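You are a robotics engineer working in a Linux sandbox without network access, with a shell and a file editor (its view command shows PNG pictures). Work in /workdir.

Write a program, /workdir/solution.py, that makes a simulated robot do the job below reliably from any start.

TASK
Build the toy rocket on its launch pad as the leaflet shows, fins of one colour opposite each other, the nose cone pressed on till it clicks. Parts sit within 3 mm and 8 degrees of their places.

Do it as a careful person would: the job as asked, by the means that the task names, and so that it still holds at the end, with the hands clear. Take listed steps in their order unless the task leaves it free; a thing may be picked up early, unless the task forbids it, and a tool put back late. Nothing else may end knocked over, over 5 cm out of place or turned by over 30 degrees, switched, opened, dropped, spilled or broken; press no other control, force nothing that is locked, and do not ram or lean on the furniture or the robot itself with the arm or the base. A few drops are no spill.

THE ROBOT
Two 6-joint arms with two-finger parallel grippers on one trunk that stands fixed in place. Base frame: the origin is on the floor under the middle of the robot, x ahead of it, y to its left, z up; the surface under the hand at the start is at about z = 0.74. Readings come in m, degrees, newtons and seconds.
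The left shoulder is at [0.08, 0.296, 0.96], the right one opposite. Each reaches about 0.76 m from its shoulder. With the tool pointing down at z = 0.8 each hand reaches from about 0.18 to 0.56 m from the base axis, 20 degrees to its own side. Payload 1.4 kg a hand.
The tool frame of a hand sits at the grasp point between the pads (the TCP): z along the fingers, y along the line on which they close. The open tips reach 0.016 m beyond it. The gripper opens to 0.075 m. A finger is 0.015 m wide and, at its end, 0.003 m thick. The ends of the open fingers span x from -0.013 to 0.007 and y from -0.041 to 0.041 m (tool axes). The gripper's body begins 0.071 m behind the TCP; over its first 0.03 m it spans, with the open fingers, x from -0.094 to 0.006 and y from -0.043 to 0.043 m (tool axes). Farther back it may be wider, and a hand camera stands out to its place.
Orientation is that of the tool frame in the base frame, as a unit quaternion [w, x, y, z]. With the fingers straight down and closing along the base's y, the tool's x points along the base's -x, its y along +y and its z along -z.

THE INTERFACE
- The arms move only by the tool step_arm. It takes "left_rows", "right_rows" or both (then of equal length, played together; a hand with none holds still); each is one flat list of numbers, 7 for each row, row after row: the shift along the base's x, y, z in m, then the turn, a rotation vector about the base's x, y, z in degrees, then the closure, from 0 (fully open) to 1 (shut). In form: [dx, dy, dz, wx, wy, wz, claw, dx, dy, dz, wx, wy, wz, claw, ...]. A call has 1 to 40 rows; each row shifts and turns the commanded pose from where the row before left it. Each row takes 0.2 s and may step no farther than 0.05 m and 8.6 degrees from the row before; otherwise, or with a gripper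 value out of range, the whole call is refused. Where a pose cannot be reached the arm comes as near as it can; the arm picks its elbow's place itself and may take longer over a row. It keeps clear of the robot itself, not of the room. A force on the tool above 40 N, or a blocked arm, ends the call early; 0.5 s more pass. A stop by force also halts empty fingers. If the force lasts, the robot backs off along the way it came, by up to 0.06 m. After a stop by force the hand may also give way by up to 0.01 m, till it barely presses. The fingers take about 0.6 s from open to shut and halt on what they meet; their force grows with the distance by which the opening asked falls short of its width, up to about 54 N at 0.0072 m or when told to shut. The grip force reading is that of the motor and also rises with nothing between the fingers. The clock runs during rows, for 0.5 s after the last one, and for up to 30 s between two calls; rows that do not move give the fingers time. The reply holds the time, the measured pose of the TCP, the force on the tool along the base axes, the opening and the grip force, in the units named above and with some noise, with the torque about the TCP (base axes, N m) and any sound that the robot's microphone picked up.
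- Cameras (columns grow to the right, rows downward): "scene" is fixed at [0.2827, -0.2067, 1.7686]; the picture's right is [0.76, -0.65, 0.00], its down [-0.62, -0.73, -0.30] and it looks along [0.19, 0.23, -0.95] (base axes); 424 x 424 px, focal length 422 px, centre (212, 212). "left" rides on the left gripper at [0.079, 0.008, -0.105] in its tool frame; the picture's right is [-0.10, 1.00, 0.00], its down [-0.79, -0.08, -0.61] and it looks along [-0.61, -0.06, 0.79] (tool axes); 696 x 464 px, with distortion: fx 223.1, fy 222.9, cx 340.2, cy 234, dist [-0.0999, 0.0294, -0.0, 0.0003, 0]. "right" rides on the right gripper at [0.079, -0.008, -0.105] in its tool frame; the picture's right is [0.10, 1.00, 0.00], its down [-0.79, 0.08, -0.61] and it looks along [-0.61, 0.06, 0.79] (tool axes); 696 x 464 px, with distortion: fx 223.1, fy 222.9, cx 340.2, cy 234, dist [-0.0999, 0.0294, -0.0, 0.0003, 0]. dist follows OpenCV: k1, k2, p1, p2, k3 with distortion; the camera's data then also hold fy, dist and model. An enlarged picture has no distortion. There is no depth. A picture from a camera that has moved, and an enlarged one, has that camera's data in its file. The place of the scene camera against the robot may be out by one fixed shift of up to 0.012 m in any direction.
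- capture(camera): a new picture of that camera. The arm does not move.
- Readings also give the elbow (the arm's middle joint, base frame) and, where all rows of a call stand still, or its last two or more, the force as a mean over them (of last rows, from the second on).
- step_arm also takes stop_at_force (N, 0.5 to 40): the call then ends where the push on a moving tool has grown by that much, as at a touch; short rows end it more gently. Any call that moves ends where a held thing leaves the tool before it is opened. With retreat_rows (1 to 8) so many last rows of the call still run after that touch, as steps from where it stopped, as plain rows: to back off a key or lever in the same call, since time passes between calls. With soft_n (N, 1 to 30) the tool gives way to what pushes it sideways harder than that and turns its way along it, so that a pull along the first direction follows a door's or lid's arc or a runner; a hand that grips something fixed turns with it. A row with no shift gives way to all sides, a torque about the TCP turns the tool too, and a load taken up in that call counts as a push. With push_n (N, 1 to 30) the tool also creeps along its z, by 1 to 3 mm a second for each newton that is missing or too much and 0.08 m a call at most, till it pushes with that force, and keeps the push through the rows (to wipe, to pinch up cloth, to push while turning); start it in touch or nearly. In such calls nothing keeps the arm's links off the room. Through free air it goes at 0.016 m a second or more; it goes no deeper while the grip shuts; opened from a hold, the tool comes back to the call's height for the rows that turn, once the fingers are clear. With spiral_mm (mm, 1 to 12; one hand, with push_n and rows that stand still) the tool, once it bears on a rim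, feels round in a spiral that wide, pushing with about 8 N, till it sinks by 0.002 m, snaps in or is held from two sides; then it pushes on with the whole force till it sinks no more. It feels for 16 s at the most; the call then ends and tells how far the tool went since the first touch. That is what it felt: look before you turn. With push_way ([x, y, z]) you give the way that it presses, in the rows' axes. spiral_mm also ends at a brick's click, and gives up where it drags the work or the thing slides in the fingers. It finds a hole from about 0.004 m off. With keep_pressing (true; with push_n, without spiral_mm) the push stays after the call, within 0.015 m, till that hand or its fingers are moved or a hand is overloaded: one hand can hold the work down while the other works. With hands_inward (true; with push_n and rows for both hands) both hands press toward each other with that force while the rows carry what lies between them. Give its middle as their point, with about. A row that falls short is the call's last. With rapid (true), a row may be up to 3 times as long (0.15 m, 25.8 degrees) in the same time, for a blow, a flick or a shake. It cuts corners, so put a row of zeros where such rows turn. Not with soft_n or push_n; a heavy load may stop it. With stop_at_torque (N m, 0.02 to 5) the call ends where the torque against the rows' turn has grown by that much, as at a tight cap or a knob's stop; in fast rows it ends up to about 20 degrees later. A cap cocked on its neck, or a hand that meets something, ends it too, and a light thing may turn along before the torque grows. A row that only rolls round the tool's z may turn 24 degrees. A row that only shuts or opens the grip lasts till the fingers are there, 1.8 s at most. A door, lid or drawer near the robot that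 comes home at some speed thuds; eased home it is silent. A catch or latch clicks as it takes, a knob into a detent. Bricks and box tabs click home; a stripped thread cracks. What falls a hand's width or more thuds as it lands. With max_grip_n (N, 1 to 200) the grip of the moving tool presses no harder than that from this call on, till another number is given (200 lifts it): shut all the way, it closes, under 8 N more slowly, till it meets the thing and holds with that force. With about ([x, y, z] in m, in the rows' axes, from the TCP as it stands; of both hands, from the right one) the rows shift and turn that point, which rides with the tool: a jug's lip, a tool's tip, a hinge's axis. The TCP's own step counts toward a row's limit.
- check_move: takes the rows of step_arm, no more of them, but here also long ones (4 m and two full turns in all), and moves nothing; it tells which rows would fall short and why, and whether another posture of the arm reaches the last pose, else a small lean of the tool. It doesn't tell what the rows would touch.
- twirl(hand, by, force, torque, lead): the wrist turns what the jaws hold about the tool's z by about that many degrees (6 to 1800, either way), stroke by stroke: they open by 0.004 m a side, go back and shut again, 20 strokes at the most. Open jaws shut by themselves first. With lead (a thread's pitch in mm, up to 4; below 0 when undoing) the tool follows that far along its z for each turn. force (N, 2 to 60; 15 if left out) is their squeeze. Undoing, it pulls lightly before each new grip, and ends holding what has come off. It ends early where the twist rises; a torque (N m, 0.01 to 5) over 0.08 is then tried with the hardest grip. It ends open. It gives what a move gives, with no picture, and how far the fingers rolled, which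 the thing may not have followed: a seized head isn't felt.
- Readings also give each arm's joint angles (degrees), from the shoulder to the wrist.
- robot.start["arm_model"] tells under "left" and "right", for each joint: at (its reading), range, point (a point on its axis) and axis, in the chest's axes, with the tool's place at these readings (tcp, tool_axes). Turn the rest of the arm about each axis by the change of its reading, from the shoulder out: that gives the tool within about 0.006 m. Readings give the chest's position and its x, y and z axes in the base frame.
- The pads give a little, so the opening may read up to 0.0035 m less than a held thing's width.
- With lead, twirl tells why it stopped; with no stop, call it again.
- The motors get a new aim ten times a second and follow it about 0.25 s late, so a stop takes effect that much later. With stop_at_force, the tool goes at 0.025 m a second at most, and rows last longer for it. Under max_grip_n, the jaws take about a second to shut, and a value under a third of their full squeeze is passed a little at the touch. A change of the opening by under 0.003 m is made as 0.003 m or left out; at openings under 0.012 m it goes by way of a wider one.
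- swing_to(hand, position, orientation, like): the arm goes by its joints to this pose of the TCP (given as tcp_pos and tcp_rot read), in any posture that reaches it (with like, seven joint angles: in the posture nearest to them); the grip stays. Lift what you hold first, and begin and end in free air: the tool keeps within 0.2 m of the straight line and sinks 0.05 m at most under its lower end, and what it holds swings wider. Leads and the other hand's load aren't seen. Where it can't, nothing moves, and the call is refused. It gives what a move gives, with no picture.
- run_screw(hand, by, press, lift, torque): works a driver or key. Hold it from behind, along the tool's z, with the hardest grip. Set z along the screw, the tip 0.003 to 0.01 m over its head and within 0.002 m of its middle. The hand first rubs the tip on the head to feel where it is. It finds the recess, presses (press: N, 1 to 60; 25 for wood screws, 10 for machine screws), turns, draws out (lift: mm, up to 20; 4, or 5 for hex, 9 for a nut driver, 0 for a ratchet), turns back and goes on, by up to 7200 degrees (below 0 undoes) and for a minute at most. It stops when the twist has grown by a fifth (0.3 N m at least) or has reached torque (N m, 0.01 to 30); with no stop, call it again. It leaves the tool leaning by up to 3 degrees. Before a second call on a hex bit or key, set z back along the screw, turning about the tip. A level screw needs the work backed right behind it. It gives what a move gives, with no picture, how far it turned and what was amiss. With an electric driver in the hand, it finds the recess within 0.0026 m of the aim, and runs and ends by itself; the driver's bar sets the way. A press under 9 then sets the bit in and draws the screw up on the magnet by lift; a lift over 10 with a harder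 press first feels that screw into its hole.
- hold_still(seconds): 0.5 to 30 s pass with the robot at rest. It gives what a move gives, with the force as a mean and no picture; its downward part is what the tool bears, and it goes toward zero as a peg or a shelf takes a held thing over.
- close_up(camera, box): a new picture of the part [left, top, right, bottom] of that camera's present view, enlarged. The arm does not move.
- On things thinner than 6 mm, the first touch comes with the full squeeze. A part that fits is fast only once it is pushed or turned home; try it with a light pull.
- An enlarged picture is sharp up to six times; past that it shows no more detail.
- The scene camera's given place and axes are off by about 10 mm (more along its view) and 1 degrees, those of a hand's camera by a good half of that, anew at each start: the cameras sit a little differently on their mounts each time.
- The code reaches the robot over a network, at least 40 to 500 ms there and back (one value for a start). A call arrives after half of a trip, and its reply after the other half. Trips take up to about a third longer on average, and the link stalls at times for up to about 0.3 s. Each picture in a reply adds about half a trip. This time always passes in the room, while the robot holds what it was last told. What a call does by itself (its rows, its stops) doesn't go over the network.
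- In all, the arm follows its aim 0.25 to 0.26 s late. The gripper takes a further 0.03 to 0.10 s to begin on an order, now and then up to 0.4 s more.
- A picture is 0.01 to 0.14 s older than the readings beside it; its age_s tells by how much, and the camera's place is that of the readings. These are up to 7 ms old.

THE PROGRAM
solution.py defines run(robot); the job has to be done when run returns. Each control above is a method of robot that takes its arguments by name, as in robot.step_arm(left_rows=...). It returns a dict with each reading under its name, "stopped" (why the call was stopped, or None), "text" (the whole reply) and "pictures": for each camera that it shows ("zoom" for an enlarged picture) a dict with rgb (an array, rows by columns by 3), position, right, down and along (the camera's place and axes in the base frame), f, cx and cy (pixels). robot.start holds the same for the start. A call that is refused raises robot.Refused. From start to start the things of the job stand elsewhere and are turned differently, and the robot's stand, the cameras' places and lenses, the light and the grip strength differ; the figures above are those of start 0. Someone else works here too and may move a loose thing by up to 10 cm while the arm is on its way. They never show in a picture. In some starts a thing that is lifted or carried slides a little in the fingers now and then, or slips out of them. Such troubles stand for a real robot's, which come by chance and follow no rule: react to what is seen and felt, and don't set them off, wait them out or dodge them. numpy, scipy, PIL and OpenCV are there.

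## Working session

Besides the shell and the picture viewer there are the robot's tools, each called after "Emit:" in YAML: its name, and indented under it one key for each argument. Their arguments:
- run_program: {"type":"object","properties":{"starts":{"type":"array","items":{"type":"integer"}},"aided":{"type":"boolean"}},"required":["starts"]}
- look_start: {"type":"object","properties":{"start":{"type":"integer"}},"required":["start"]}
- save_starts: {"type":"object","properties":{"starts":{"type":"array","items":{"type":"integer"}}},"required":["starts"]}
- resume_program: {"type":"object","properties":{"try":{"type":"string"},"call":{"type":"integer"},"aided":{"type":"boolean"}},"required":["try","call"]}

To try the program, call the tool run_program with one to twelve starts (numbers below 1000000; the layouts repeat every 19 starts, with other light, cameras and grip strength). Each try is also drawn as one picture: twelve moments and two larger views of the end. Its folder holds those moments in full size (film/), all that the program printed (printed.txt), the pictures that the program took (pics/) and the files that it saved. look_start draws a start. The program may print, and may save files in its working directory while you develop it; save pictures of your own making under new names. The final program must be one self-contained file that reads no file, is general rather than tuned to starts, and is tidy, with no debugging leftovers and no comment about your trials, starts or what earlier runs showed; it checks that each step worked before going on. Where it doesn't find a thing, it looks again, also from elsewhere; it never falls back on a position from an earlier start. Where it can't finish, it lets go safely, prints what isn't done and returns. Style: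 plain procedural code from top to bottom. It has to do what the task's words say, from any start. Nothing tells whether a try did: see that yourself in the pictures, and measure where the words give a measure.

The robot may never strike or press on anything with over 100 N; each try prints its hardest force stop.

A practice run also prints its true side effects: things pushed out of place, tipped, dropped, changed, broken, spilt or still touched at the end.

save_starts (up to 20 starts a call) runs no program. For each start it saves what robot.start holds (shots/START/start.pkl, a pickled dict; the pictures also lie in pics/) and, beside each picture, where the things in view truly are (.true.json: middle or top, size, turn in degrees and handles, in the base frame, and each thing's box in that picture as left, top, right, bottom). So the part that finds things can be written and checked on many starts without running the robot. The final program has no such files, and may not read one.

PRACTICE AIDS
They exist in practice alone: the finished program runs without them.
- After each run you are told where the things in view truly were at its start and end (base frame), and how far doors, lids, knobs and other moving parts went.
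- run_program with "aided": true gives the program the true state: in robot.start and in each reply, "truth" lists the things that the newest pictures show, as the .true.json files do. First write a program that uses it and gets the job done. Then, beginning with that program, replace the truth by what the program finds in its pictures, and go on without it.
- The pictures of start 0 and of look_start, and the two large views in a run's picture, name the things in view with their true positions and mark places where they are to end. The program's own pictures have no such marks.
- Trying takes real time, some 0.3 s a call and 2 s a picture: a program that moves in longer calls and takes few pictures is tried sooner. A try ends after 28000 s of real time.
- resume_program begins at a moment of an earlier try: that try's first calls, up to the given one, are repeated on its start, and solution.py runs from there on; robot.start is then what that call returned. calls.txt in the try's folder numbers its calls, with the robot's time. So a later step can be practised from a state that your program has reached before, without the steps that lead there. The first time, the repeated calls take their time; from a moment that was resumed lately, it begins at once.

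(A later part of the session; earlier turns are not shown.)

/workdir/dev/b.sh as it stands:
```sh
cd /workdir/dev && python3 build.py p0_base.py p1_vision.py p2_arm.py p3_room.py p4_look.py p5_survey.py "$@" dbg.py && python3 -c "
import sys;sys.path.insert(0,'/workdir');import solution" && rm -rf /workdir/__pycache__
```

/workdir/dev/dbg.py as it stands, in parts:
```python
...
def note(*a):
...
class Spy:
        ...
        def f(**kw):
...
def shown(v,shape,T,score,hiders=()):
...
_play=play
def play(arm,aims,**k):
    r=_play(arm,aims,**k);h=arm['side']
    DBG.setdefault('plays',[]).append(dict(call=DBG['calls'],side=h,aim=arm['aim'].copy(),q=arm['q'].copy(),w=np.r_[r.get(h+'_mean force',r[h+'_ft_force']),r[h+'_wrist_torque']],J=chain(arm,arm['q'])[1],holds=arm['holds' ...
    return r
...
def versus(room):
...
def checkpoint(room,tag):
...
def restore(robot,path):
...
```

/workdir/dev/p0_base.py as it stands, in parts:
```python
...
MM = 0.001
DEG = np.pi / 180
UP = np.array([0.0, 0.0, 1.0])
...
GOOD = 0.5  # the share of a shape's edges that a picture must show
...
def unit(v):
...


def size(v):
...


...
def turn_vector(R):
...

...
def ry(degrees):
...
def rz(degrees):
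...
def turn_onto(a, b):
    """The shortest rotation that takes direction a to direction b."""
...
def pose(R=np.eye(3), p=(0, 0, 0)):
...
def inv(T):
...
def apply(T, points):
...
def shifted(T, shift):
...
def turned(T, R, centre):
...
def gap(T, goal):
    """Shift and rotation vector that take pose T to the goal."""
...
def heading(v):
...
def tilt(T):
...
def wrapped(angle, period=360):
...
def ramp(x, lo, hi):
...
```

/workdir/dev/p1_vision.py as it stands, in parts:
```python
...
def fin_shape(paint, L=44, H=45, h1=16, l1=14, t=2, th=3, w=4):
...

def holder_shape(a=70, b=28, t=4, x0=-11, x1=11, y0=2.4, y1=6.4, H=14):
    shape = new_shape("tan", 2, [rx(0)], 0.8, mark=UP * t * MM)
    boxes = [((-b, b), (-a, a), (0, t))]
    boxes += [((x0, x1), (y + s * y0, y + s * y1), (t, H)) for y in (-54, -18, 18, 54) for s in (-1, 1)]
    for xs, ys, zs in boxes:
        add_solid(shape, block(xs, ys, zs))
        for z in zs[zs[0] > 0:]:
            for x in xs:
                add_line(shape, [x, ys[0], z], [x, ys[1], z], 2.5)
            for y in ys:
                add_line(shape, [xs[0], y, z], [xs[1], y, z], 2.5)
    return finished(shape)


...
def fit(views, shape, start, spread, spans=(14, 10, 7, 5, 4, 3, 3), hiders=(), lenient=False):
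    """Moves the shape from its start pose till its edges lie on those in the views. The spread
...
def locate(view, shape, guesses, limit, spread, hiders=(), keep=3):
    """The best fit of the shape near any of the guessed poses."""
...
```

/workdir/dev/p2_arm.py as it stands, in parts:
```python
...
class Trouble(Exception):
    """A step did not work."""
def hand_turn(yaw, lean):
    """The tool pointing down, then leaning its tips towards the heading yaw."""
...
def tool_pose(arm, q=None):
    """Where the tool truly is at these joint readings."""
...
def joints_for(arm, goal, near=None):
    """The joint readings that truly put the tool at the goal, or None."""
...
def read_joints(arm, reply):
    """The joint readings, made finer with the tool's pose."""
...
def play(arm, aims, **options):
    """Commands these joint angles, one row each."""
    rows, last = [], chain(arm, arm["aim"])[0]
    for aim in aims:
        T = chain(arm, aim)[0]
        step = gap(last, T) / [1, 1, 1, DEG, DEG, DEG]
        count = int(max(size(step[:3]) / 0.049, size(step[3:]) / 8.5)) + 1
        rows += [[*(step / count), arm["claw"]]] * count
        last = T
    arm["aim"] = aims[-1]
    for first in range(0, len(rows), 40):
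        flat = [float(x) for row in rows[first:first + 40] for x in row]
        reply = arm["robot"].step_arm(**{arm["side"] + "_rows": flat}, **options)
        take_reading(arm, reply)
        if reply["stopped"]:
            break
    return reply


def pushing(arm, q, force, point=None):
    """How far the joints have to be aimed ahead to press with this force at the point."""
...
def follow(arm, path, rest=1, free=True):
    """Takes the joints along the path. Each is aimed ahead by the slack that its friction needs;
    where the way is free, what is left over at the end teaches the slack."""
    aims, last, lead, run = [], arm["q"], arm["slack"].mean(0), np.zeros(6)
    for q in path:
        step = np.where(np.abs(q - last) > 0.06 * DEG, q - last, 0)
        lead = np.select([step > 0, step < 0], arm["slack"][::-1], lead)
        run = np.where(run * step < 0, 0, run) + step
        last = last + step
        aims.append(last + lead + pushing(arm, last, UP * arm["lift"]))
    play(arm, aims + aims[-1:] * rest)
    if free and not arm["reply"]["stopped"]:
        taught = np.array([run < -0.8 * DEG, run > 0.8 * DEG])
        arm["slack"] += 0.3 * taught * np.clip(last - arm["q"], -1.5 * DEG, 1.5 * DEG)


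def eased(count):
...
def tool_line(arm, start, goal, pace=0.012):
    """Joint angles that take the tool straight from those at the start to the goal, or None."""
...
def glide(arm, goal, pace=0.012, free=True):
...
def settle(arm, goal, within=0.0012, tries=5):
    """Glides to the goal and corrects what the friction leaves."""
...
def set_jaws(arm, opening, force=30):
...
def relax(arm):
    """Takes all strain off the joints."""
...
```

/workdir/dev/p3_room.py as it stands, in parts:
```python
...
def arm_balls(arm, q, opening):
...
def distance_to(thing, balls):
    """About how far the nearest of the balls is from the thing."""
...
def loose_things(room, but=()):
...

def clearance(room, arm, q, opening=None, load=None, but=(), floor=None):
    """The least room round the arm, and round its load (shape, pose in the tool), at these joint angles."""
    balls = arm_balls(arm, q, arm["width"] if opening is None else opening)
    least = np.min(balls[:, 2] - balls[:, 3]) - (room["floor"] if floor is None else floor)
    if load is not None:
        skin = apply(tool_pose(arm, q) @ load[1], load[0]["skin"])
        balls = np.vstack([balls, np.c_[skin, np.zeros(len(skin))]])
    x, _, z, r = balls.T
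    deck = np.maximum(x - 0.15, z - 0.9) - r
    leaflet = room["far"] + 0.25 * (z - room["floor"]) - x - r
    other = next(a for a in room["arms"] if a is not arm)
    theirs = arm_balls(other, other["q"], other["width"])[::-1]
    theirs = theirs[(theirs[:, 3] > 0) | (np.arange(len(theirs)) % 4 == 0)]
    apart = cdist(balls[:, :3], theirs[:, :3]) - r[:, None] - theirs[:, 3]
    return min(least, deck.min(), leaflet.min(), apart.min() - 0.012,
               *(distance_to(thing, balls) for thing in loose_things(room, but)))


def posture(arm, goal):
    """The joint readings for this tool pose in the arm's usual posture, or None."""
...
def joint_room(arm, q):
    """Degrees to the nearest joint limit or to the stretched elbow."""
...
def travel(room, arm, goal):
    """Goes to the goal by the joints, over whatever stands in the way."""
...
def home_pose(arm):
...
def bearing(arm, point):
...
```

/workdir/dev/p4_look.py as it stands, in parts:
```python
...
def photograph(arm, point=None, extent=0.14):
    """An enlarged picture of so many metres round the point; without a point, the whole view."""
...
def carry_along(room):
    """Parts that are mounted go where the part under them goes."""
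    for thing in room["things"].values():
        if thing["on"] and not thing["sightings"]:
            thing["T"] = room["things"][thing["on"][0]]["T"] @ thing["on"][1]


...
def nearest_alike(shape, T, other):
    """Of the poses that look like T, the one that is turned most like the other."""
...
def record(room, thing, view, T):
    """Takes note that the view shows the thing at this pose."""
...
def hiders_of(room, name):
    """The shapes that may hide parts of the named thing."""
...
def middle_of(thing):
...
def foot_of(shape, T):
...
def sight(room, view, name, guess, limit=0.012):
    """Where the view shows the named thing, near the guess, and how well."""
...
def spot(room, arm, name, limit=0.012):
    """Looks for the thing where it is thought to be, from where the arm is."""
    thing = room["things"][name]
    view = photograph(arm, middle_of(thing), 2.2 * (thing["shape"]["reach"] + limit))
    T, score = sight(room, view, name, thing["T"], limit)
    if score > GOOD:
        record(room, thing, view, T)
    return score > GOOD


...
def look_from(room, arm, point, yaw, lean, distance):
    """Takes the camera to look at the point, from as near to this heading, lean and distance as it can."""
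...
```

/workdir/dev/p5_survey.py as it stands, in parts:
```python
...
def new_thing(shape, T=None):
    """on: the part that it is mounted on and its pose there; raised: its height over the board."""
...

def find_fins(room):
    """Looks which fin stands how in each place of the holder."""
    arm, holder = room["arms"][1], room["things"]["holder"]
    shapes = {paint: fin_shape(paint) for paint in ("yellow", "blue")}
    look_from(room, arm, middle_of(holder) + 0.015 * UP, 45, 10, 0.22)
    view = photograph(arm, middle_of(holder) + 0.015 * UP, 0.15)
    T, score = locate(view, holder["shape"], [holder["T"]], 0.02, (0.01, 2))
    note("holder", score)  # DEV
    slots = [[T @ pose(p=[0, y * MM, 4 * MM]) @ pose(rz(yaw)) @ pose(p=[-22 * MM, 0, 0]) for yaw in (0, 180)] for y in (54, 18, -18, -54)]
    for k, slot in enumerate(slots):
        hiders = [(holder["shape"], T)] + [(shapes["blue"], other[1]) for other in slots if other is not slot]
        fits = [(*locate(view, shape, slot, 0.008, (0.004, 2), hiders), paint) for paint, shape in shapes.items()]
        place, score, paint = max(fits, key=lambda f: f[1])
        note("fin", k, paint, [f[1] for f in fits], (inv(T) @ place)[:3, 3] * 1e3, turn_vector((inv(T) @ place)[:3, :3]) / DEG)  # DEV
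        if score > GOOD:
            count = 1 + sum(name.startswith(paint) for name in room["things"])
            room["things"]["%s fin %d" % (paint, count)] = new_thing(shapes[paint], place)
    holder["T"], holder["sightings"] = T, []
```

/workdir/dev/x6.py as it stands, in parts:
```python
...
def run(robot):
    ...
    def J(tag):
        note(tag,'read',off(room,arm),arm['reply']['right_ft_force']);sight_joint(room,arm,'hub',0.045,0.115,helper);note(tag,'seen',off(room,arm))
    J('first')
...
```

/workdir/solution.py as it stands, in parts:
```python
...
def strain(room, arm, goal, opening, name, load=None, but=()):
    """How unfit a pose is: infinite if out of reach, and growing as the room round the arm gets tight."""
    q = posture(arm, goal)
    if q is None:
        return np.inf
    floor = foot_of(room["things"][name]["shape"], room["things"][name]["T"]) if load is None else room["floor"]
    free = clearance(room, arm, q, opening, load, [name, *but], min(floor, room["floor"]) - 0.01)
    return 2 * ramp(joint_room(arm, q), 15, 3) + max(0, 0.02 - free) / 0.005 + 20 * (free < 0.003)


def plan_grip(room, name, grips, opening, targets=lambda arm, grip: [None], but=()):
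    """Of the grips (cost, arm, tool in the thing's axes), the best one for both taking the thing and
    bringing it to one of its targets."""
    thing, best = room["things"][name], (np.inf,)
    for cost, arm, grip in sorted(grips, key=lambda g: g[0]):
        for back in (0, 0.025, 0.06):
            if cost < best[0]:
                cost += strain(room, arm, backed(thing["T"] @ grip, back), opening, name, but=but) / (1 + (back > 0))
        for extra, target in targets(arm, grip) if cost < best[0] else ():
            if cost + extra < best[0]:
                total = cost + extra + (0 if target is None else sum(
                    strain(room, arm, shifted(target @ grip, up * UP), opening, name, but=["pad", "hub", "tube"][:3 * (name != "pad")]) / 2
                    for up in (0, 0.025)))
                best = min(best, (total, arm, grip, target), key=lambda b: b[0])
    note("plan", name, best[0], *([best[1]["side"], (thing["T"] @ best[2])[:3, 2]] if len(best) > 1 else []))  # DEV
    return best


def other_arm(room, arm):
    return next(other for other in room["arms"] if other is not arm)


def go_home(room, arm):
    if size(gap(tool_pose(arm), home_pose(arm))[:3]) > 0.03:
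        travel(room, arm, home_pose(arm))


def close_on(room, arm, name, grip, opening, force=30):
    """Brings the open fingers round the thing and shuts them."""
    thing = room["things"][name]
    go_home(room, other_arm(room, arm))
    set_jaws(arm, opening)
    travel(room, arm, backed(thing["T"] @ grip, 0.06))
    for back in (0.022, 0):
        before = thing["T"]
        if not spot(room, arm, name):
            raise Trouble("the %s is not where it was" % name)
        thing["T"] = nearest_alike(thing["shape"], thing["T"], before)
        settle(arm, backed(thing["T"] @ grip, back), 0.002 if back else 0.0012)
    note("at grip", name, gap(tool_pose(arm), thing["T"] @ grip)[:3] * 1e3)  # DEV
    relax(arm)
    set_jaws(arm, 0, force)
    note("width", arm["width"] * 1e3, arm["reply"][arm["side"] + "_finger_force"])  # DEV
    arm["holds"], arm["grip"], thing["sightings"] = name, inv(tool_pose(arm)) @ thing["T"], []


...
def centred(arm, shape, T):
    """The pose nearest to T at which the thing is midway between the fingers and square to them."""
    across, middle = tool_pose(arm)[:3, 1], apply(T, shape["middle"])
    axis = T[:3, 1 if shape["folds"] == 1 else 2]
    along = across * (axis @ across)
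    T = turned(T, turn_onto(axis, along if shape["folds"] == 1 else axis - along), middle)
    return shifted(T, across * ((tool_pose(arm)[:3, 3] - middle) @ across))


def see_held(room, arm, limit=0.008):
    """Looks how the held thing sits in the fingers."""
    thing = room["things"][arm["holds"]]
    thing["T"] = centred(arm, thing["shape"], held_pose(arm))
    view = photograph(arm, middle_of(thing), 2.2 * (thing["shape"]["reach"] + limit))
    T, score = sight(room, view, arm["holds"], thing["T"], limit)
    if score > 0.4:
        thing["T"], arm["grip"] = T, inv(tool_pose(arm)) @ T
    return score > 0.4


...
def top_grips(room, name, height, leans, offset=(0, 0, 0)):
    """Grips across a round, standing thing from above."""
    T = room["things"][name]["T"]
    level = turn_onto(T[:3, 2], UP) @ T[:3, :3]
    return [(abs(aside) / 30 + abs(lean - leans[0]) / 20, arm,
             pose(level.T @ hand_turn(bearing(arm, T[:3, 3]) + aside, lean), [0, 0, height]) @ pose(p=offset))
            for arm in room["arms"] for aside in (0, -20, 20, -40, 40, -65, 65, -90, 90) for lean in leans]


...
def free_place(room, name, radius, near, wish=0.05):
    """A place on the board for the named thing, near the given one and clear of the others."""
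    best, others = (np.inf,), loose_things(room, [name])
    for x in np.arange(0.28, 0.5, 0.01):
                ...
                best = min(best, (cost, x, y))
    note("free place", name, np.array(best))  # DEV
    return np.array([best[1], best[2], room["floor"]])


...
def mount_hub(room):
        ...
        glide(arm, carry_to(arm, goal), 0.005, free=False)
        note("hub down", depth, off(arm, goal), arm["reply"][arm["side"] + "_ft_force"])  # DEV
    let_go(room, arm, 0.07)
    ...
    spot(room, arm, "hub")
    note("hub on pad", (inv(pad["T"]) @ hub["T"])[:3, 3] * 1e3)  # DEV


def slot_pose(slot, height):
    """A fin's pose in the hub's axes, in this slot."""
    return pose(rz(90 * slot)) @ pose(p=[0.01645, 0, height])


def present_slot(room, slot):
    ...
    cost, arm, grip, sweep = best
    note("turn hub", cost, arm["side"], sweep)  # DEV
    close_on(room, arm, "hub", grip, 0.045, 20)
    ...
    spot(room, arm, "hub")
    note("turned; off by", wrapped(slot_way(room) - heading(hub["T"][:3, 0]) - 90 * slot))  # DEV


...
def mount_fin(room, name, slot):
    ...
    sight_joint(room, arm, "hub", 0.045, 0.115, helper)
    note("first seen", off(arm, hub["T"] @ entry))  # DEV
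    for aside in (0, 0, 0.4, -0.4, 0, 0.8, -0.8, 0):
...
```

View /workdir/dev/a.png

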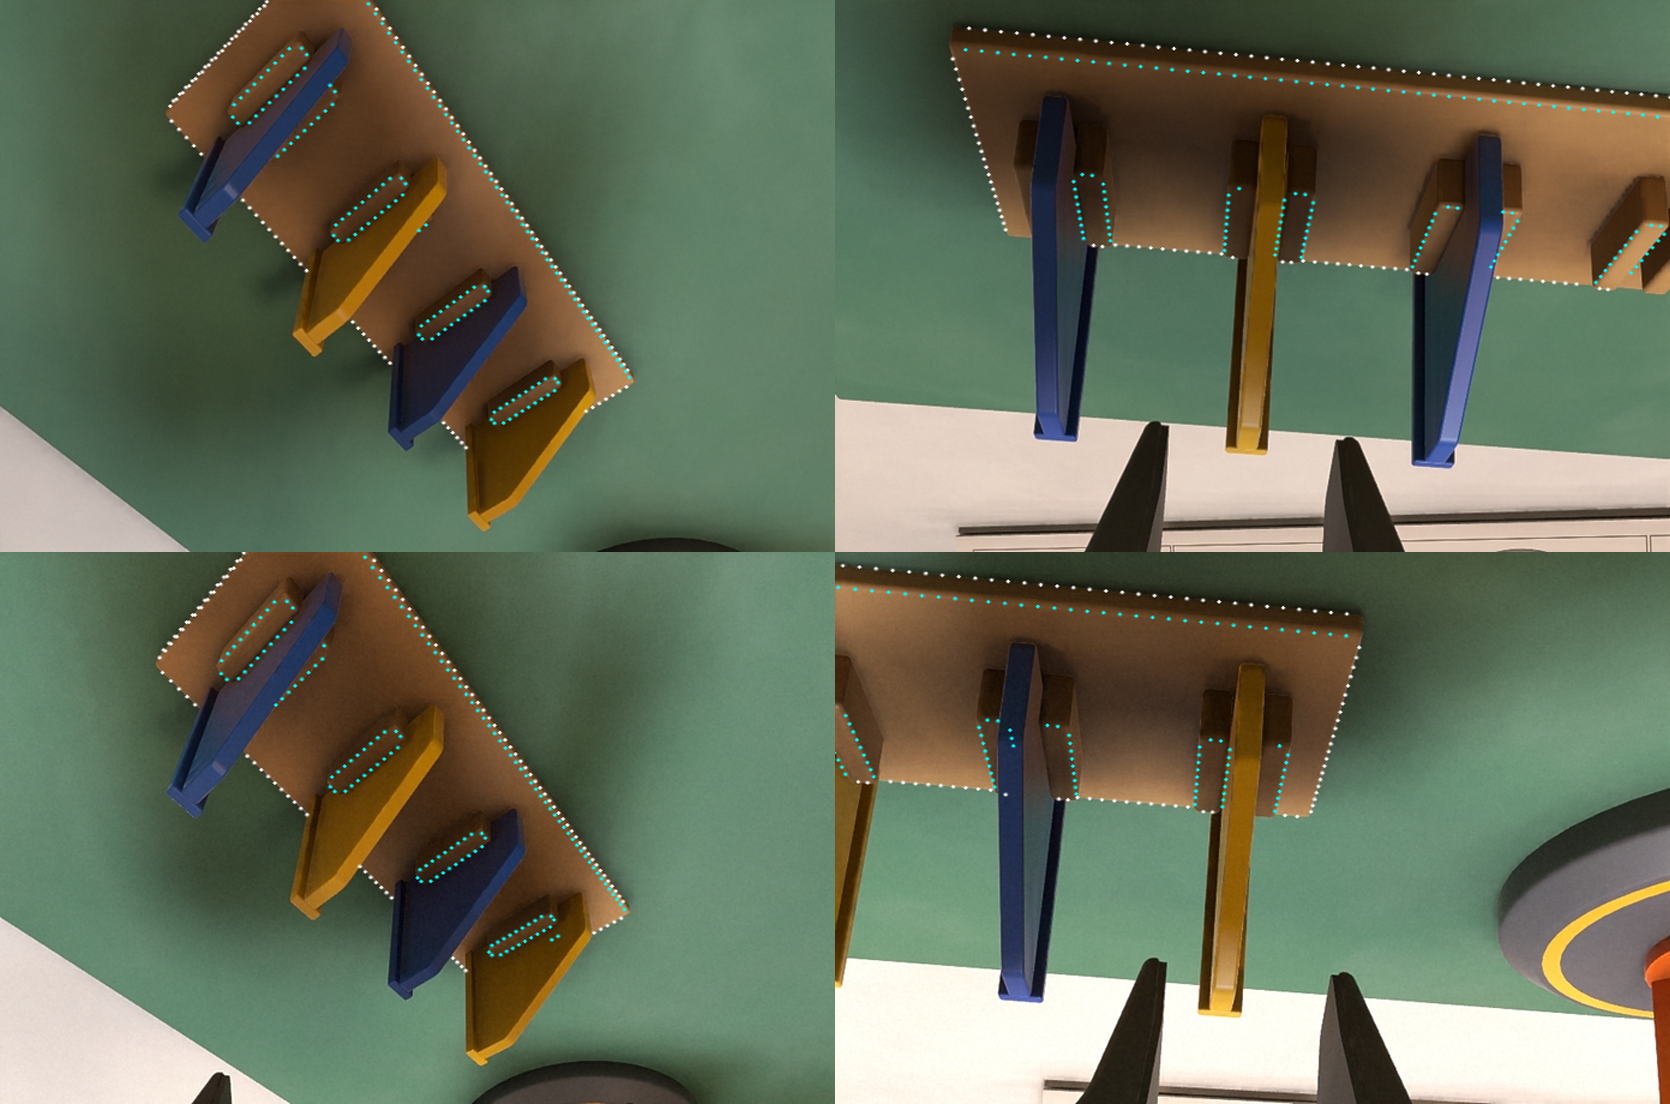

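```bash
cd /workdir/dev && mkdir -p old && cp p*.py old/ && python3 - <<'E'
import re
def sub(f,a,b,n=1):
    s=open(f).read();assert s.count(a)>=1,(f,a);open(f,'w').write(s.replace(a,b,n))
sub('p1_vision.py','x0=-11, x1=11, y0=2.4, y1=6.4','x0=-11.5, x1=11.5, y0=2.3, y1=7.3')
sub('p2_arm.py','''        if reply["stopped"]:
            break
    return reply
''','''        if reply["stopped"]:
            arm["aim"] = read_joints(arm, reply)
            raise Trouble("the %s arm was %s" % (arm["side"], reply["stopped"]))
''')
sub('p2_arm.py','    if free and not arm["reply"]["stopped"]:','    if free:')
sub('p3_room.py','''def clearance(room, arm, q, opening=None, load=None, but=(), floor=None):
    """The least room round the arm, and round its load (shape, pose in the tool), at these joint angles."""
    balls = arm_balls(arm, q, arm["width"] if opening is None else opening)
    least = np.min(balls[:, 2] - balls[:, 3]) - (room["floor"] if floor is None else floor)
''','''def other_arm(room, arm):
    return next(other for other in room["arms"] if other is not arm)


def clearance(room, arm, q, opening=None, load=None, but=(), floor=None, alone=False):
    """The least room round the arm, and round its load (shape, pose in the tool), at these joint angles.
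    Room over the floor counts double, as its height is well known."""
    balls = arm_balls(arm, q, arm["width"] if opening is None else opening)
    least = 2 * (np.min(balls[:, 2] - balls[:, 3]) - (room["floor"] if floor is None else floor))
''')
sub('p3_room.py','''    other = next(a for a in room["arms"] if a is not arm)
    theirs = arm_balls(other, other["q"], other["width"])[::-1]
    theirs = theirs[(theirs[:, 3] > 0) | (np.arange(len(theirs)) % 4 == 0)]
    apart = cdist(balls[:, :3], theirs[:, :3]) - r[:, None] - theirs[:, 3]
    return min(least, deck.min(), leaflet.min(), apart.min() - 0.012,
               *(distance_to(thing, balls) for thing in loose_things(room, but)))
''','''    if not alone:
        other = other_arm(room, arm)
        theirs = arm_balls(other, other["q"], other["width"])[::-1]
        theirs = theirs[(theirs[:, 3] > 0) | (np.arange(len(theirs)) % 4 == 0)]
        least = min(least, np.min(cdist(balls[:, :3], theirs[:, :3]) - r[:, None] - theirs[:, 3]) - 0.012)
    return min(least, deck.min(), leaflet.min(), *(distance_to(thing, balls) for thing in loose_things(room, but)))
''')
sub('p4_look.py','''    """Looks for the thing where it is thought to be, from where the arm is."""
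    thing = room["things"][name]
    view = photograph(arm, middle_of(thing), 2.2 * (thing["shape"]["reach"] + limit))
    T, score = sight(room, view, name, thing["T"], limit)
    if score > GOOD:
        record(room, thing, view, T)
    return score > GOOD
''','''    """Looks for the thing where it is thought to be, from where the arm is. Gives the view."""
    thing = room["things"][name]
    view = photograph(arm, middle_of(thing), min(0.15, 2.2 * (thing["shape"]["reach"] + limit)))
    T, score = sight(room, view, name, thing["T"], limit)
    if score < GOOD:
        raise Trouble("the %s is not where it was" % name)
    record(room, thing, view, T)
    return view


def in_place(room, view, name):
    """Whether the view shows the thing just where it is thought to be."""
    thing = room["things"][name]
    T, score = fit([view], thing["shape"], thing["T"], (0.0007, 1), (6, 4, 3, 3), hiders_of(room, name))
    shown(view, thing["shape"], T, score, hiders_of(room, name))  # DEV
    note("  in place", name, score, gap(thing["T"], T) / [MM, MM, MM, DEG, DEG, DEG])  # DEV
    return score > GOOD
''')
s=open('p5_survey.py').read()
s=s[:s.index('def find_fins')]+'''def find_fins(room):
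    """Looks which fin stands how in each place of the holder."""
    arm, things, holder = room["arms"][1], room["things"], room["things"]["holder"]
    look_from(room, arm, middle_of(holder) + 0.015 * UP, 45, 10, 0.22)
    view = spot(room, arm, "holder", 0.02)
    shapes = {paint: fin_shape(paint) for paint in ("yellow", "blue")}
    places = [[pose(rz(yaw), [0, y * MM, 4 * MM]) @ pose(p=[-24 * MM, 0, 0]) for yaw in (0, 180)] for y in (54, 18, -18, -54)]
    for place in sorted(places, key=lambda place: -(holder["T"] @ place[0])[1, 3]):
        hiders = [(holder["shape"], holder["T"])] + [(shapes["blue"], holder["T"] @ other[1]) for other in places if other is not place]
        fits = [(locate(view, shape, [holder["T"] @ way], 0.006, (0.002, 2), hiders)[1], paint, way)
                for paint, shape in shapes.items() for way in place]
        score, paint, way = max(fits, key=lambda f: f[0])
        note("fin", paint, np.array([f[0] for f in fits]))  # DEV
        if score > GOOD:
            name = "%s fin %d" % (paint, 1 + sum(name.startswith(paint) for name in things))
            things[name] = dict(new_thing(shapes[paint]), on=("holder", way))
    carry_along(room)
'''
open('p5_survey.py','w').write(s)
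E
cat > p6_grip.py <<'E'
from p5_survey import *


# ---------------------------------------------------------------- taking and putting down

def backed(T, distance):
    return T @ pose(p=[0, 0, -distance])


def upright(point, yaw=0):
    return pose(rz(yaw), point)


def rocket_parts(room):
    """The pad and all that is mounted on it."""
    return ["pad"] + [name for name, thing in room["things"].items() if thing["on"] and thing["on"][0] != "holder"]


def strain(room, arm, goal, opening, but, floor=None):
    """How unfit a pose is: infinite if out of reach, and growing as the room round the arm gets tight."""
    q = posture(arm, goal)
    if q is None:
        return np.inf
    free = clearance(room, arm, q, opening, None, but, floor, alone=True)
    return 2 * ramp(joint_room(arm, q), 15, 3) + max(0, 0.02 - free) / 0.005 + 20 * (free < 0.004)


def best_target(room, arm, name, grip, opening, targets, bound=np.inf):
    """Of the targets (cost, pose of the thing), the one that suits this grip best, with its cost."""
    best = (bound, None)
    for cost, target in sorted(targets(arm, grip), key=lambda t: t[0]):
        for goal in (target @ grip, shifted(target @ grip, 0.025 * UP), backed(target @ grip, 0.04)):
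            if cost < best[0]:
                cost += strain(room, arm, goal, opening, [name, *rocket_parts(room)]) / 2
        best = min(best, (cost, target), key=lambda b: b[0])
    return best


def plan_grip(room, name, grips, opening, targets=None):
    """Of the grips (cost, arm, tool in the thing's axes), the best one for both taking the thing and
    bringing it to one of its targets."""
    thing, best = room["things"][name], (np.inf, None, None)
    floor = min(room["floor"], foot_of(thing["shape"], thing["T"]))
    for cost, arm, grip in sorted(grips, key=lambda g: g[0]):
        for back in (0, 0.025, 0.06):
            if cost < best[0]:
                cost += strain(room, arm, backed(thing["T"] @ grip, back), opening, [name], floor) / (1 + (back > 0))
        if targets and cost < best[0]:
            extra, target = best_target(room, arm, name, grip, opening, targets, best[0] - cost)
            cost += np.inf if target is None else extra
        best = min(best, (cost, arm, grip), key=lambda b: b[0])
    note("plan", name, best[0], *([best[1]["side"], (thing["T"] @ best[2])[:3, 2]] if best[1] else []))  # DEV
    return best


def top_grips(room, name, height, leans):
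    """Grips across a round, standing thing from above."""
    T = room["things"][name]["T"]
    level = turn_onto(T[:3, 2], UP) @ T[:3, :3]
    return [(abs(aside) / 30 + abs(lean - leans[0]) / 20, arm,
             pose(level.T @ hand_turn(bearing(arm, T[:3, 3]) + aside, lean), [0, 0, height]))
            for arm in room["arms"] for aside in (0, -20, 20, -40, 40, -65, 65, -90, 90) for lean in leans]


def side_grips(room, name, height):
    """Grips across a round thing that lies on its side, best those that lean towards its foot."""
    T = room["things"][name]["T"]
    ways = [(0, lean, (lean + 30) / 20) for lean in (-30, -22, -14, -6, 5)] + [(180, lean, 1 + (45 - lean) / 20) for lean in (45, 35, 25, 10)]
    return [(cost, arm, inv(T) @ pose(hand_turn(heading(T[:3, 2]) + flip, lean), apply(T, height * UP) + 0.003 * UP))
            for arm in room["arms"] for flip, lean, cost in ways]


def spun_targets(T, step=15):
    """For a thing that may end at this pose in any turn by so many steps about the vertical."""
    def targets(arm, grip):
        options = [turned(T, rz(yaw), T[:3, 3]) for yaw in range(0, 360, step)]
        return [(abs(wrapped(heading((option @ grip)[:3, 1]) - 90 - bearing(arm, T[:3, 3]))) / 40, option) for option in options]
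    return targets


def go_home(room, arm):
    if size(gap(tool_pose(arm), home_pose(arm))[:3]) > 0.03:
        travel(room, arm, home_pose(arm))


def back_off(arm, distance):
    """Draws the hand back along its fingers, or as nearly that way as the arm can."""
    here = tool_pose(arm)
    for drift in (0, 0.3, 0.7):
        goal = shifted(backed(here, distance), drift * distance * unit(arm["points"][1] - here[:3, 3]))
        if tool_line(arm, arm["q"], goal):
            return glide(arm, goal, free=False)


def close_on(room, arm, name, grip, width, opening, force=30):
    """Brings the open fingers round the thing and shuts them. It should be of this width there."""
    thing = room["things"][name]
    go_home(room, other_arm(room, arm))
    set_jaws(arm, opening)
    travel(room, arm, backed(thing["T"] @ grip, 0.06))
    for back in (0.022, 0):
        before = thing["T"]
        if not thing["on"] or thing["on"][0] != "holder":
            spot(room, arm, name)
        elif not in_place(room, spot(room, arm, "holder"), name):
            raise Trouble("the %s is not in its holder" % name)
        thing["T"] = nearest_alike(thing["shape"], thing["T"], before)
        settle(arm, backed(thing["T"] @ grip, back), 0.002 if back else 0.0012)
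    note("at grip", name, gap(tool_pose(arm), thing["T"] @ grip)[:3] * 1e3)  # DEV
    relax(arm)
    set_jaws(arm, 0, force)
    note("width", arm["width"] * 1e3, arm["reply"][arm["side"] + "_finger_force"])  # DEV
    if not -0.0036 < arm["width"] - width < 0.002:
        set_jaws(arm, opening)
        back_off(arm, 0.05)
        raise Trouble("the fingers have missed the %s" % name)
    arm["holds"], arm["grip"], thing["sightings"] = name, inv(tool_pose(arm)) @ thing["T"], []


def held_pose(arm):
    return tool_pose(arm) @ arm["grip"]


def carry_to(arm, T):
    return T @ inv(arm["grip"])


def centred(arm, shape, T):
    """The pose nearest to T at which the thing is midway between the fingers and square to them."""
    across, middle = tool_pose(arm)[:3, 1], apply(T, shape["middle"])
    axis = T[:3, 1 if shape["folds"] == 1 else 2]
    along = across * (axis @ across)
    T = turned(T, turn_onto(axis, along if shape["folds"] == 1 else axis - along), middle)
    return shifted(T, across * ((tool_pose(arm)[:3, 3] - middle) @ across))


def see_held(room, arm, limit=0.008):
    """Looks how the held thing sits in the fingers."""
    thing = room["things"][arm["holds"]]
    thing["T"] = centred(arm, thing["shape"], held_pose(arm))
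    view = photograph(arm, middle_of(thing), 2.2 * (thing["shape"]["reach"] + limit))
    T, score = sight(room, view, arm["holds"], thing["T"], limit)
    if score < 0.4:
        raise Trouble("the %s doesn't sit in the fingers as it did" % arm["holds"])
    thing["T"], arm["grip"] = T, inv(tool_pose(arm)) @ T


def holding(room, name):
    return next((arm for arm in room["arms"] if arm["holds"] == name), None)


def take(room, name, grips, width, opening, targets=None, force=30, weight=0.0):
    """Picks the thing up with the best of the grips. Gives the arm."""
    cost, arm, grip = plan_grip(room, name, grips, opening, targets)
    if arm is None:
        raise Trouble("no hand can take the %s" % name)
    close_on(room, arm, name, grip, width, opening, force)
    room["things"][name].update(on=None, raised=0.0)
    arm["lift"] = weight
    glide(arm, shifted(tool_pose(arm), 0.035 * UP), 0.007, free=False)
    see_held(room, arm)
    return arm


def target_for(room, arm, targets):
    target = best_target(room, arm, arm["holds"], inv(arm["grip"]), arm["width"] + 0.02, targets)[1]
    if target is None:
        raise Trouble("the %s can't be brought to its place" % arm["holds"])
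    return target


def let_go(room, arm, opening, retreat=0.04):
    thing = room["things"][arm["holds"]]
    arm["lift"] = 0.0
    relax(arm)
    thing["T"], arm["holds"] = held_pose(arm), None
    carry_along(room)
    set_jaws(arm, opening)
    back_off(arm, retreat)


def put_down(room, arm, targets):
    """Sets the held thing on the board at the best of the targets."""
    name, target = arm["holds"], target_for(room, arm, targets)
    travel(room, arm, carry_to(arm, shifted(target, 0.025 * UP)))
    see_held(room, arm)
    settle(arm, carry_to(arm, shifted(target, 0.008 * UP)), 0.003)
    glide(arm, carry_to(arm, shifted(target, -0.004 * UP)), 0.005, free=False)
    note("put down", gap(held_pose(arm), target) / [MM, MM, MM, DEG, DEG, DEG])  # DEV
    let_go(room, arm, min(0.075, arm["width"] + 0.03), 0.05)
    spot(room, arm, name)


def free_place(room, name, radius, near, wish=0.05):
    """A place on the board for the named thing, near the given one and clear of the others."""
    best, others = (np.inf,), loose_things(room, [name])
    for x in np.arange(0.28, 0.5, 0.01):
        for y in np.arange(-0.2, 0.3, 0.01):
            cost = size((np.array([x, y]) - near) * [1 + (x > 0.42), 1])
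            if cost < best[0]:
                ball = np.array([[x, y, room["floor"] + z, radius] for z in (0.002, 0.02, 0.04)])
                gaps = np.array([distance_to(thing, ball) for thing in others])
                inside = cv2.pointPolygonTest(room["board"], (x, y), True) - radius
                cost += 1.5 * np.sum((wish - gaps).clip(0)) + 10 * np.sum((0.015 - gaps).clip(0)) + 5 * max(0, 0.003 - inside)
                best = min(best, (cost, x, y))
    note("free place", name, np.array(best))  # DEV
    return np.array([best[1], best[2], room["floor"]])


def reorient(room, name, height, width, targets):
    """Takes a round thing that lies on its side, and sets it down at one of the targets."""
    put_down(room, take(room, name, side_grips(room, name, height), width, 0.075, targets), targets)


def lying_targets(room, name, site):
    """The poses of a thing that lies at the site, each one turned another way."""
    shape = room["things"][name]["shape"]
    T = pose(shape["rests"][1][0])
    middle = apply(T, shape["middle"])
    return shifted(T, site - [middle[0], middle[1], foot_of(shape, T)])
E
cat > p7_fit.py <<'E'
from p6_grip import *


# ---------------------------------------------------------------- fitting one part to another

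def sight_joint(room, arm, base, point, extent, both=True):
    """Sees the held part and the part that it goes on in the same pictures, so that their offset is exact.
    The pictures show so many metres round the point, which is in the axes of that part."""
    thing, seat, views = room["things"][arm["holds"]], room["things"][base], []
    shape, seat["sightings"] = thing["shape"], []
    for eye in [other_arm(room, arm)] * both + [arm]:
        thing["T"] = held_pose(arm)
        view = photograph(eye, apply(seat["T"], point), extent)
        T, score = sight(room, view, base, seat["T"])
        if score < GOOD:
            raise Trouble("the %s is not where it was" % base)
        record(room, seat, view, T)
        views.append((view, inv(seat["T"]) @ view["T"]))
    for view, relative in views:
        view["T"] = seat["T"] @ relative
    views, hiders = [view for view, _ in views], hiders_of(room, arm["holds"])
    T, _ = locate(views[0], shape, [centred(arm, shape, held_pose(arm))], 0.011, (0.004, 2), hiders)
    T, score = fit(views, shape, centred(arm, shape, T), (0.003, 1), (6, 5, 4, 3, 3), hiders, lenient=True)
    for view in views: shown(view, shape, T, score, hiders)  # DEV
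    T = nearest_alike(shape, T, held_pose(arm))
    note("  part", score, gap(held_pose(arm), T) / [MM, MM, MM, DEG, DEG, DEG], (inv(tool_pose(arm)) @ T)[:3, 3] * 1e3)  # DEV
    if score < 0.4:
        raise Trouble("the %s doesn't sit in the fingers as it did" % arm["holds"])
    thing["T"], arm["grip"] = T, inv(tool_pose(arm)) @ T


def watch_with_other_hand(room, arm, point):
    """Takes the free hand's camera to look at the point, as squarely across the working hand as it can."""
    helper = other_arm(room, arm)
    yaw = bearing(helper, point)
    set_jaws(helper, 0.02)
    look_from(room, helper, point, yaw + np.clip(wrapped(heading(tool_pose(arm)[:3, 1]) - yaw, 180), -25, 25), 45, 0.24)


def offset_from(arm, T):
    """Where the held thing is, in the axes of this pose."""
    return (inv(T) @ held_pose(arm))[:3, 3]


def off(arm, T):  # DEV
    return np.r_[offset_from(arm, T) * 1e3, turn_vector((inv(T) @ held_pose(arm))[:3, :3]) / DEG].round(2)  # DEV


def rate_of(arm, joint, T):
    """How the held thing moves, in the axes of this pose, for each radian of the joint."""
    there = tool_pose(arm, arm["q"] + 0.01 * np.eye(6)[joint]) @ arm["grip"]
    return ((inv(T) @ there)[:3, 3] - offset_from(arm, T)) / 0.01


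def trim_sideways(arm, mouth, aside):
    """Rolls the wrist, which moves the held thing sideways more finely than any other joint can."""
    wanted = arm["q"][5] + np.clip((aside - offset_from(arm, mouth)[1]) / rate_of(arm, 5, mouth)[1], -4 * DEG, 4 * DEG)
    for count in range(6):
        if abs(arm["q"][5] - wanted) < 0.25 * DEG:
            break
        arm["slack"][int(wanted > arm["q"][5]), 5] += 0.5 * (wanted - arm["q"][5]) * (count > 0)
        follow(arm, [np.r_[arm["q"][:5], wanted]], free=False)
    note("trim", count, "left", (arm["q"][5] - wanted) / DEG)  # DEV


def feel_in(arm, mouth, nudge):
    """Lowers the held thing on the mouth by the shoulder alone. While it bears there, the wrist
    slides it forward, so that its low side catches the edge and it sinks in."""
    height, rate, aims = offset_from(arm, mouth)[2], rate_of(arm, 1, mouth)[2], []
    for step in range(13):
        depth = np.interp(step, [0, 3, 8, 12], [0.001 - height, 0.002, 0.004, 0.008])
        aim = arm["q"] + arm["slack"].mean(0)
        aim[1] += np.ptp(arm["slack"][:, 1]) / 2 - (height + depth) / rate
        aim[3] -= np.interp(step, [3, 8, 11], [0, nudge, 0]) * DEG
        aims.append(aim)
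    q = arm["q"]  # DEV
    play(arm, aims + aims[-1:] * 3)
    note("felt", (arm["q"] - q) / DEG, arm["reply"][arm["side"] + "_ft_force"])  # DEV
    relax(arm)


def thread(room, arm, base, mouth, pitch, short, extent, nudge):
    """Starts the held part into a close fit that has no lead-in. The mouth is in the axes of the base
    part, its x towards the arm. The part comes down pitched and a little short of it."""
    seat, point = room["things"][base], mouth[:3, 3]
    travel(room, arm, carry_to(arm, seat["T"] @ mouth @ pose(ry(pitch), [0.008, 0, 0.018])))
    watch_with_other_hand(room, arm, apply(seat["T"], point))
    sight_joint(room, arm, base, point, extent)
    note("first seen", off(arm, seat["T"] @ mouth))  # DEV
    for aside in (0, 0, 0.4, -0.4, 0, 0.8, -0.8, 0):
        for _ in range(4):
            settle(arm, carry_to(arm, seat["T"] @ mouth @ pose(ry(pitch), [short - 0.001, 0, 0.003])), 0.001, 3)
            relax(arm)
            sight_joint(room, arm, base, point, extent)
            (x, y, z), rate = offset_from(arm, seat["T"] @ mouth), rate_of(arm, 1, seat["T"] @ mouth)
            note("hover", off(arm, seat["T"] @ mouth), "lands", (x - z * rate[0] / rate[2]) * 1e3)  # DEV
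            if abs(y) < 0.002 and 0.0008 < z < 0.005 and abs(x - z * rate[0] / rate[2] - short) < 0.00125:
                break
        trim_sideways(arm, seat["T"] @ mouth, aside * MM)
        feel_in(arm, seat["T"] @ mouth, nudge)
        sight_joint(room, arm, base, point, extent)
        x, y, z = offset_from(arm, seat["T"] @ mouth)
        note("DOWN", arm["holds"], aside, off(arm, seat["T"] @ mouth), arm["reply"][arm["side"] + "_ft_force"])  # DEV
        if z < -0.0015 and np.hypot(x, y) < 0.002:
            return
        glide(arm, shifted(tool_pose(arm), (0.009 - min(z, 0)) * UP), free=False)
    raise Trouble("the %s won't go onto the %s" % (arm["holds"], base))


def bear_down(arm, force, rows=6):
    """Presses straight down, more and more up to this force. Tells whether there was a click."""
    start = arm["q"] + arm["slack"].mean(0)
    lead = pushing(arm, arm["q"], -UP * force)
    lead += np.ptp(arm["slack"], axis=0) / 2 * np.sign(lead) * ramp(np.abs(lead), 0, 2 * DEG)
    play(arm, [start + share * lead for share in eased(rows)] + [start + lead] * 2)
    note("bear", force, arm["reply"][arm["side"] + "_ft_force"], (arm["q"] + arm["slack"].mean(0) - start) / DEG)  # DEV
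    return "click" in arm["reply"]["text"]
E
cat > p8_job.py <<'E'
from p7_fit import *


# ---------------------------------------------------------------- the leaflet's steps

PAD_TOP, POST_TOP = 0.0142, 0.085  # over the pad's foot
FLANGE_TOP, RAIL_TOP, SPIGOT_TOP = 0.0035, 0.0497, 0.0655  # over the hub's foot
TUBE_LENGTH, CONE_SPIGOT = 0.094, 0.0119


def place_pad(room):
    """Sets the pad down where both hands can work on it."""
    targets = spun_targets(upright(free_place(room, "pad", 0.056, (0.39, 0.04))))
    arm = holding(room, "pad") or take(room, "pad", top_grips(room, "pad", 0.062, (30, 20, 40, 50)), 0.0178, 0.05, targets, 200, 3.5)
    put_down(room, arm, targets)


def slot_way(room):
    """The heading at which a slot faces the right arm."""
    return bearing(room["arms"][1], room["things"]["pad"]["T"][:3, 3]) + 180


def fasten(room, name, base, place, raised):
    room["things"][name].update(on=(base, place), raised=raised, sightings=[])
    carry_along(room)


def mount_hub(room):
    hub, pad = room["things"]["hub"], room["things"]["pad"]
    targets = spun_targets(upright(apply(pad["T"], POST_TOP * UP), slot_way(room)), 90)
    grips = [(abs(wrapped(heading(hub["T"][:3, 0]) + yaw - bearing(arm, hub["T"][:3, 3]))) / 50 + abs(lean - 25) / 20, arm,
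              pose(hand_turn(yaw, lean), [0, 0, 0.04])) for arm in room["arms"] for yaw in (0, 90, 180, 270) for lean in (25, 15, 35, 5)]
    arm = holding(room, "hub") or take(room, "hub", grips, 0.0439, 0.07, targets)
    target = target_for(room, arm, targets)
    travel(room, arm, carry_to(arm, shifted(target, 0.02 * UP)))
    sight_joint(room, arm, "pad", 0.07 * UP, 0.19, both=False)
    top = upright(apply(pad["T"], POST_TOP * UP), heading(target[:3, 0]))
    settle(arm, carry_to(arm, shifted(top, 0.004 * UP)), 0.001)
    for depth in (0.01, 0.03, POST_TOP - PAD_TOP + 0.001):
        glide(arm, carry_to(arm, shifted(top, -depth * UP)), 0.005, free=False)
        note("hub down", depth, off(arm, shifted(top, -depth * UP)), arm["reply"][arm["side"] + "_ft_force"])  # DEV
        if offset_from(arm, top)[2] > 0.007 - 0.8 * depth:
            glide(arm, carry_to(arm, shifted(top, 0.02 * UP)), free=False)
            raise Trouble("the hub won't go onto the post")
    let_go(room, arm, 0.07, 0.05)
    fasten(room, "hub", "pad", upright(PAD_TOP * UP, heading((inv(pad["T"]) @ hub["T"])[:3, 0])), PAD_TOP)
    spot(room, arm, "hub")
    note("hub on pad", (inv(pad["T"]) @ hub["T"])[:3, 3] * 1e3)  # DEV


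def slot_pose(slot, height):
    """A fin's pose in the hub's axes, in this slot."""
    return pose(rz(90 * slot)) @ pose(p=[0.01645, 0, height])


def slot_angle(room, slot):
    """How far the hub has to turn for this slot to face the right arm."""
    return wrapped(slot_way(room) - heading(room["things"]["hub"]["T"][:3, 0]) - 90 * slot)


def present_slot(room, slot):
    """Turns the hub on the post, by its spigot, till this slot faces the right arm."""
    hub, angle = room["things"]["hub"], slot_angle(room, slot)
    centre, best = hub["T"][:3, 3], (np.inf,)
    level = turn_onto(hub["T"][:3, 2], UP) @ hub["T"][:3, :3]
    for arm in room["arms"]:
        for sweep in (angle, angle - 360 * np.sign(angle), angle / 2):
            for aside, lean in [(aside, lean) for aside in (0, -20, 20) for lean in (13, 3)]:
                grip = pose(level.T @ hand_turn(bearing(arm, centre) + aside - sweep / 2, lean), [0, 0, SPIGOT_TOP + 0.004])
                cost = abs(sweep) / 90 + abs(aside) / 40 + (arm is room["arms"][0]) + (lean < 10) + 5 * (abs(sweep) < abs(angle))
                for share, back in ((0, 0), (0, 0.06), (0.5, 0), (1, 0), (1, 0.03)):
                    if cost < best[0]:
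                        cost += strain(room, arm, turned(hub["T"] @ backed(grip, back), rz(share * sweep), centre), 0.045, rocket_parts(room))
                best = min(best, (cost, arm, grip, sweep), key=lambda b: b[0])
    if len(best) == 1:
        raise Trouble("no hand can turn the hub")
    cost, arm, grip, sweep = best
    note("turn hub", cost, arm["side"], sweep)  # DEV
    close_on(room, arm, "hub", grip, 0.029, 0.045, 20)
    start, centre, path = shifted(tool_pose(arm), 0.001 * UP), apply(hub["T"], SPIGOT_TOP * UP), [arm["q"]]
    for share in eased(int(abs(sweep) / 5) + 3):
        q = joints_for(arm, turned(start, rz(share * sweep), centre), path[-1])
        path.append(path[-1] if q is None else q)
    follow(arm, path[1:], free=False)
    let_go(room, arm, 0.045, 0.03)
    spot(room, arm, "hub")
    note("turned; off by", slot_angle(room, slot))  # DEV


def slot_for(room, name):
    """The slot opposite the other fin of this colour, or else the free one that is nearest to hand."""
    taken = {round(heading(thing["on"][1][:3, 0]) / 90) % 4: thing["shape"]["paint"]
             for thing in room["things"].values() if thing["on"] and thing["on"][0] == "hub" and thing["shape"]["folds"] == 1}
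    paint = room["things"][name]["shape"]["paint"]
    return min((slot for slot in range(4) if slot not in taken), key=lambda slot: (taken.get((slot + 2) % 4) != paint, abs(slot_angle(room, slot))))


def mount_fin(room, name):
    helper, arm = room["arms"]
    hub, slot = room["things"]["hub"], slot_for(room, name)
    for _ in range(3):
        if abs(slot_angle(room, slot)) > 12 and not arm["holds"]:
            present_slot(room, slot)
    if not arm["holds"]:
        grips = [(abs(lean - 35) / 10, arm, pose(hand_turn(180, lean), [0.0245, 0, 0.032])) for lean in (35, 25, 45, 15)]
        take(room, name, grips, 0.004, 0.022)
    thread(room, arm, "hub", slot_pose(slot, RAIL_TOP), -4, 0.001, 0.115, 3)
    for height in (RAIL_TOP - 0.015, FLANGE_TOP - 0.003):
        glide(arm, carry_to(arm, hub["T"] @ slot_pose(slot, height)), 0.004, free=False)
        note("slide", off(arm, hub["T"] @ slot_pose(slot, height)), arm["reply"]["right_ft_force"])  # DEV
    let_go(room, arm, 0.022)
    fasten(room, name, "hub", slot_pose(slot, FLANGE_TOP), 0)
    if not in_place(room, spot(room, helper, "hub"), name):
        note("FIN NOT HOME")  # DEV


def facing(arm, T):
    """The pose T of the held, round thing, spun so that its x points back towards the hand."""
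    arm["grip"] = arm["grip"] @ pose(rz(heading(inv(arm["grip"])[:3, 1]) + 90))
    return T


def mount_tube(room):
    hub, tube = room["things"]["hub"], room["things"]["tube"]
    if not holding(room, "tube") and tilt(tube["T"]) > 45:
        reorient(room, "tube", 0.065, 0.043, spun_targets(upright(free_place(room, "tube", 0.03, (0.36, 0.22)))))
    targets = spun_targets(upright(apply(hub["T"], SPIGOT_TOP * UP)), 5)
    arm = holding(room, "tube") or take(room, "tube", top_grips(room, "tube", 0.078, (28, 20, 36)), 0.043, 0.07, targets)
    arm["grip"] = arm["grip"] @ pose(rz(heading(inv(arm["grip"])[:3, 1]) + 90))
    mouth = upright(SPIGOT_TOP * UP, heading((inv(hub["T"]) @ target_for(room, arm, targets))[:3, 0]))
    thread(room, arm, "hub", mouth, 7, 0.0025, 0.16, 4)
    for depth in (0.007, SPIGOT_TOP - RAIL_TOP + 0.003):
        glide(arm, carry_to(arm, hub["T"] @ shifted(mouth, -depth * UP)), 0.004, free=False)
        note("slide", off(arm, hub["T"] @ mouth), arm["reply"][arm["side"] + "_ft_force"])  # DEV
    bear_down(arm, 6)
    relax(arm)
    sight_joint(room, arm, "hub", mouth[:3, 3], 0.16)
    note("TUBE", off(arm, hub["T"] @ mouth))  # DEV
    let_go(room, arm, 0.07)
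    fasten(room, "tube", "hub", pose(p=RAIL_TOP * UP), PAD_TOP + RAIL_TOP)
    in_place(room, spot(room, other_arm(room, arm), "hub"), "tube")


def mount_cone(room):
    tube, cone = room["things"]["tube"], room["things"]["cone"]
    targets = spun_targets(upright(apply(tube["T"], (TUBE_LENGTH - 0.005) * UP)))
    arm = holding(room, "cone") or take(room, "cone", side_grips(room, "cone", 0.027), 0.042, 0.075, targets)
    mouth = upright(TUBE_LENGTH * UP, heading((inv(tube["T"]) @ target_for(room, arm, targets))[:3, 0]))
    travel(room, arm, carry_to(arm, tube["T"] @ shifted(mouth, 0.025 * UP)))
    watch_with_other_hand(room, arm, apply(tube["T"], mouth[:3, 3]))
    sight_joint(room, arm, "tube", mouth[:3, 3], 0.17)
    note("first seen", off(arm, tube["T"] @ mouth))  # DEV
    for attempt in range(5):
        for _ in range(4):
            settle(arm, carry_to(arm, tube["T"] @ shifted(mouth, 0.003 * UP)), 0.0008, 3)
            relax(arm)
            sight_joint(room, arm, "tube", mouth[:3, 3], 0.17)
            note("hover", off(arm, tube["T"] @ mouth))  # DEV
            if size(offset_from(arm, tube["T"] @ mouth)[:2]) < 0.0012:
                break
        glide(arm, carry_to(arm, tube["T"] @ shifted(mouth, -0.013 * UP)), 0.003, free=False)
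        note("slide", off(arm, tube["T"] @ mouth), arm["reply"][arm["side"] + "_ft_force"])  # DEV
        relax(arm)
        sight_joint(room, arm, "tube", mouth[:3, 3], 0.17)
        note("DOWN cone", off(arm, tube["T"] @ mouth))  # DEV
        if offset_from(arm, tube["T"] @ mouth)[2] < -0.003:
            break
        glide(arm, shifted(tool_pose(arm), 0.009 * UP), free=False)
    else:
        raise Trouble("the cone won't go into the tube")
    let_go(room, arm, 0.075, 0.05)
    fasten(room, "cone", "tube", pose(p=(TUBE_LENGTH - CONE_SPIGOT) * UP), PAD_TOP + RAIL_TOP + TUBE_LENGTH - CONE_SPIGOT)


def press_cone(room):
    tube, cone = room["things"]["tube"], room["things"]["cone"]
    cost, arm, grip = plan_grip(room, "cone", top_grips(room, "cone", 0.03, (25, 15, 35, 45)), 0.07)
    close_on(room, arm, "cone", grip, 0.042, 0.07, 200)
    for force in (8, 14, 20, 26, 32):
        clicked = bear_down(arm, force)
        note("pressed", off(arm, tube["T"]), clicked)  # DEV
        if clicked:
            break
    relax(arm)
    watch_with_other_hand(room, arm, apply(tube["T"], TUBE_LENGTH * UP))
    sight_joint(room, arm, "tube", TUBE_LENGTH * UP, 0.17)
    note("CONE", off(arm, tube["T"]))  # DEV
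    let_go(room, arm, 0.075, 0.05)
E
cat > x8.py <<'E'
def run(robot):
    room=restore(robot,'014_start0/ck_hub.pkl')
    T=room['things']
    for k in [k for k in T if 'fin' in k]:del T[k]
    T['holder']['shape']=holder_shape()
    T['hub']['on']=('pad',inv(T['pad']['T'])@T['hub']['T'])
    find_fins(room)
    for k,name in enumerate(('yellow fin 1','yellow fin 2','blue fin 1','blue fin 2')):
        mount_fin(room,name);checkpoint(room,'fin%d'%(k+1))
    mount_tube(room);checkpoint(room,'tube')
    mount_cone(room);checkpoint(room,'cone')
    press_cone(room)
    versus(room)
E
python3 - <<'E'
s=open('/workdir/dev/dbg.py').read()
s=s.replace("r=_play(arm,aims,**k);h=arm['side']","_play(arm,aims,**k);r=arm['reply'];h=arm['side']")
open('/workdir/dev/dbg.py','w').write(s)
E
sh b.sh p6_grip.py p7_fit.py p8_job.py x8.py
```

```text
(no output)
```

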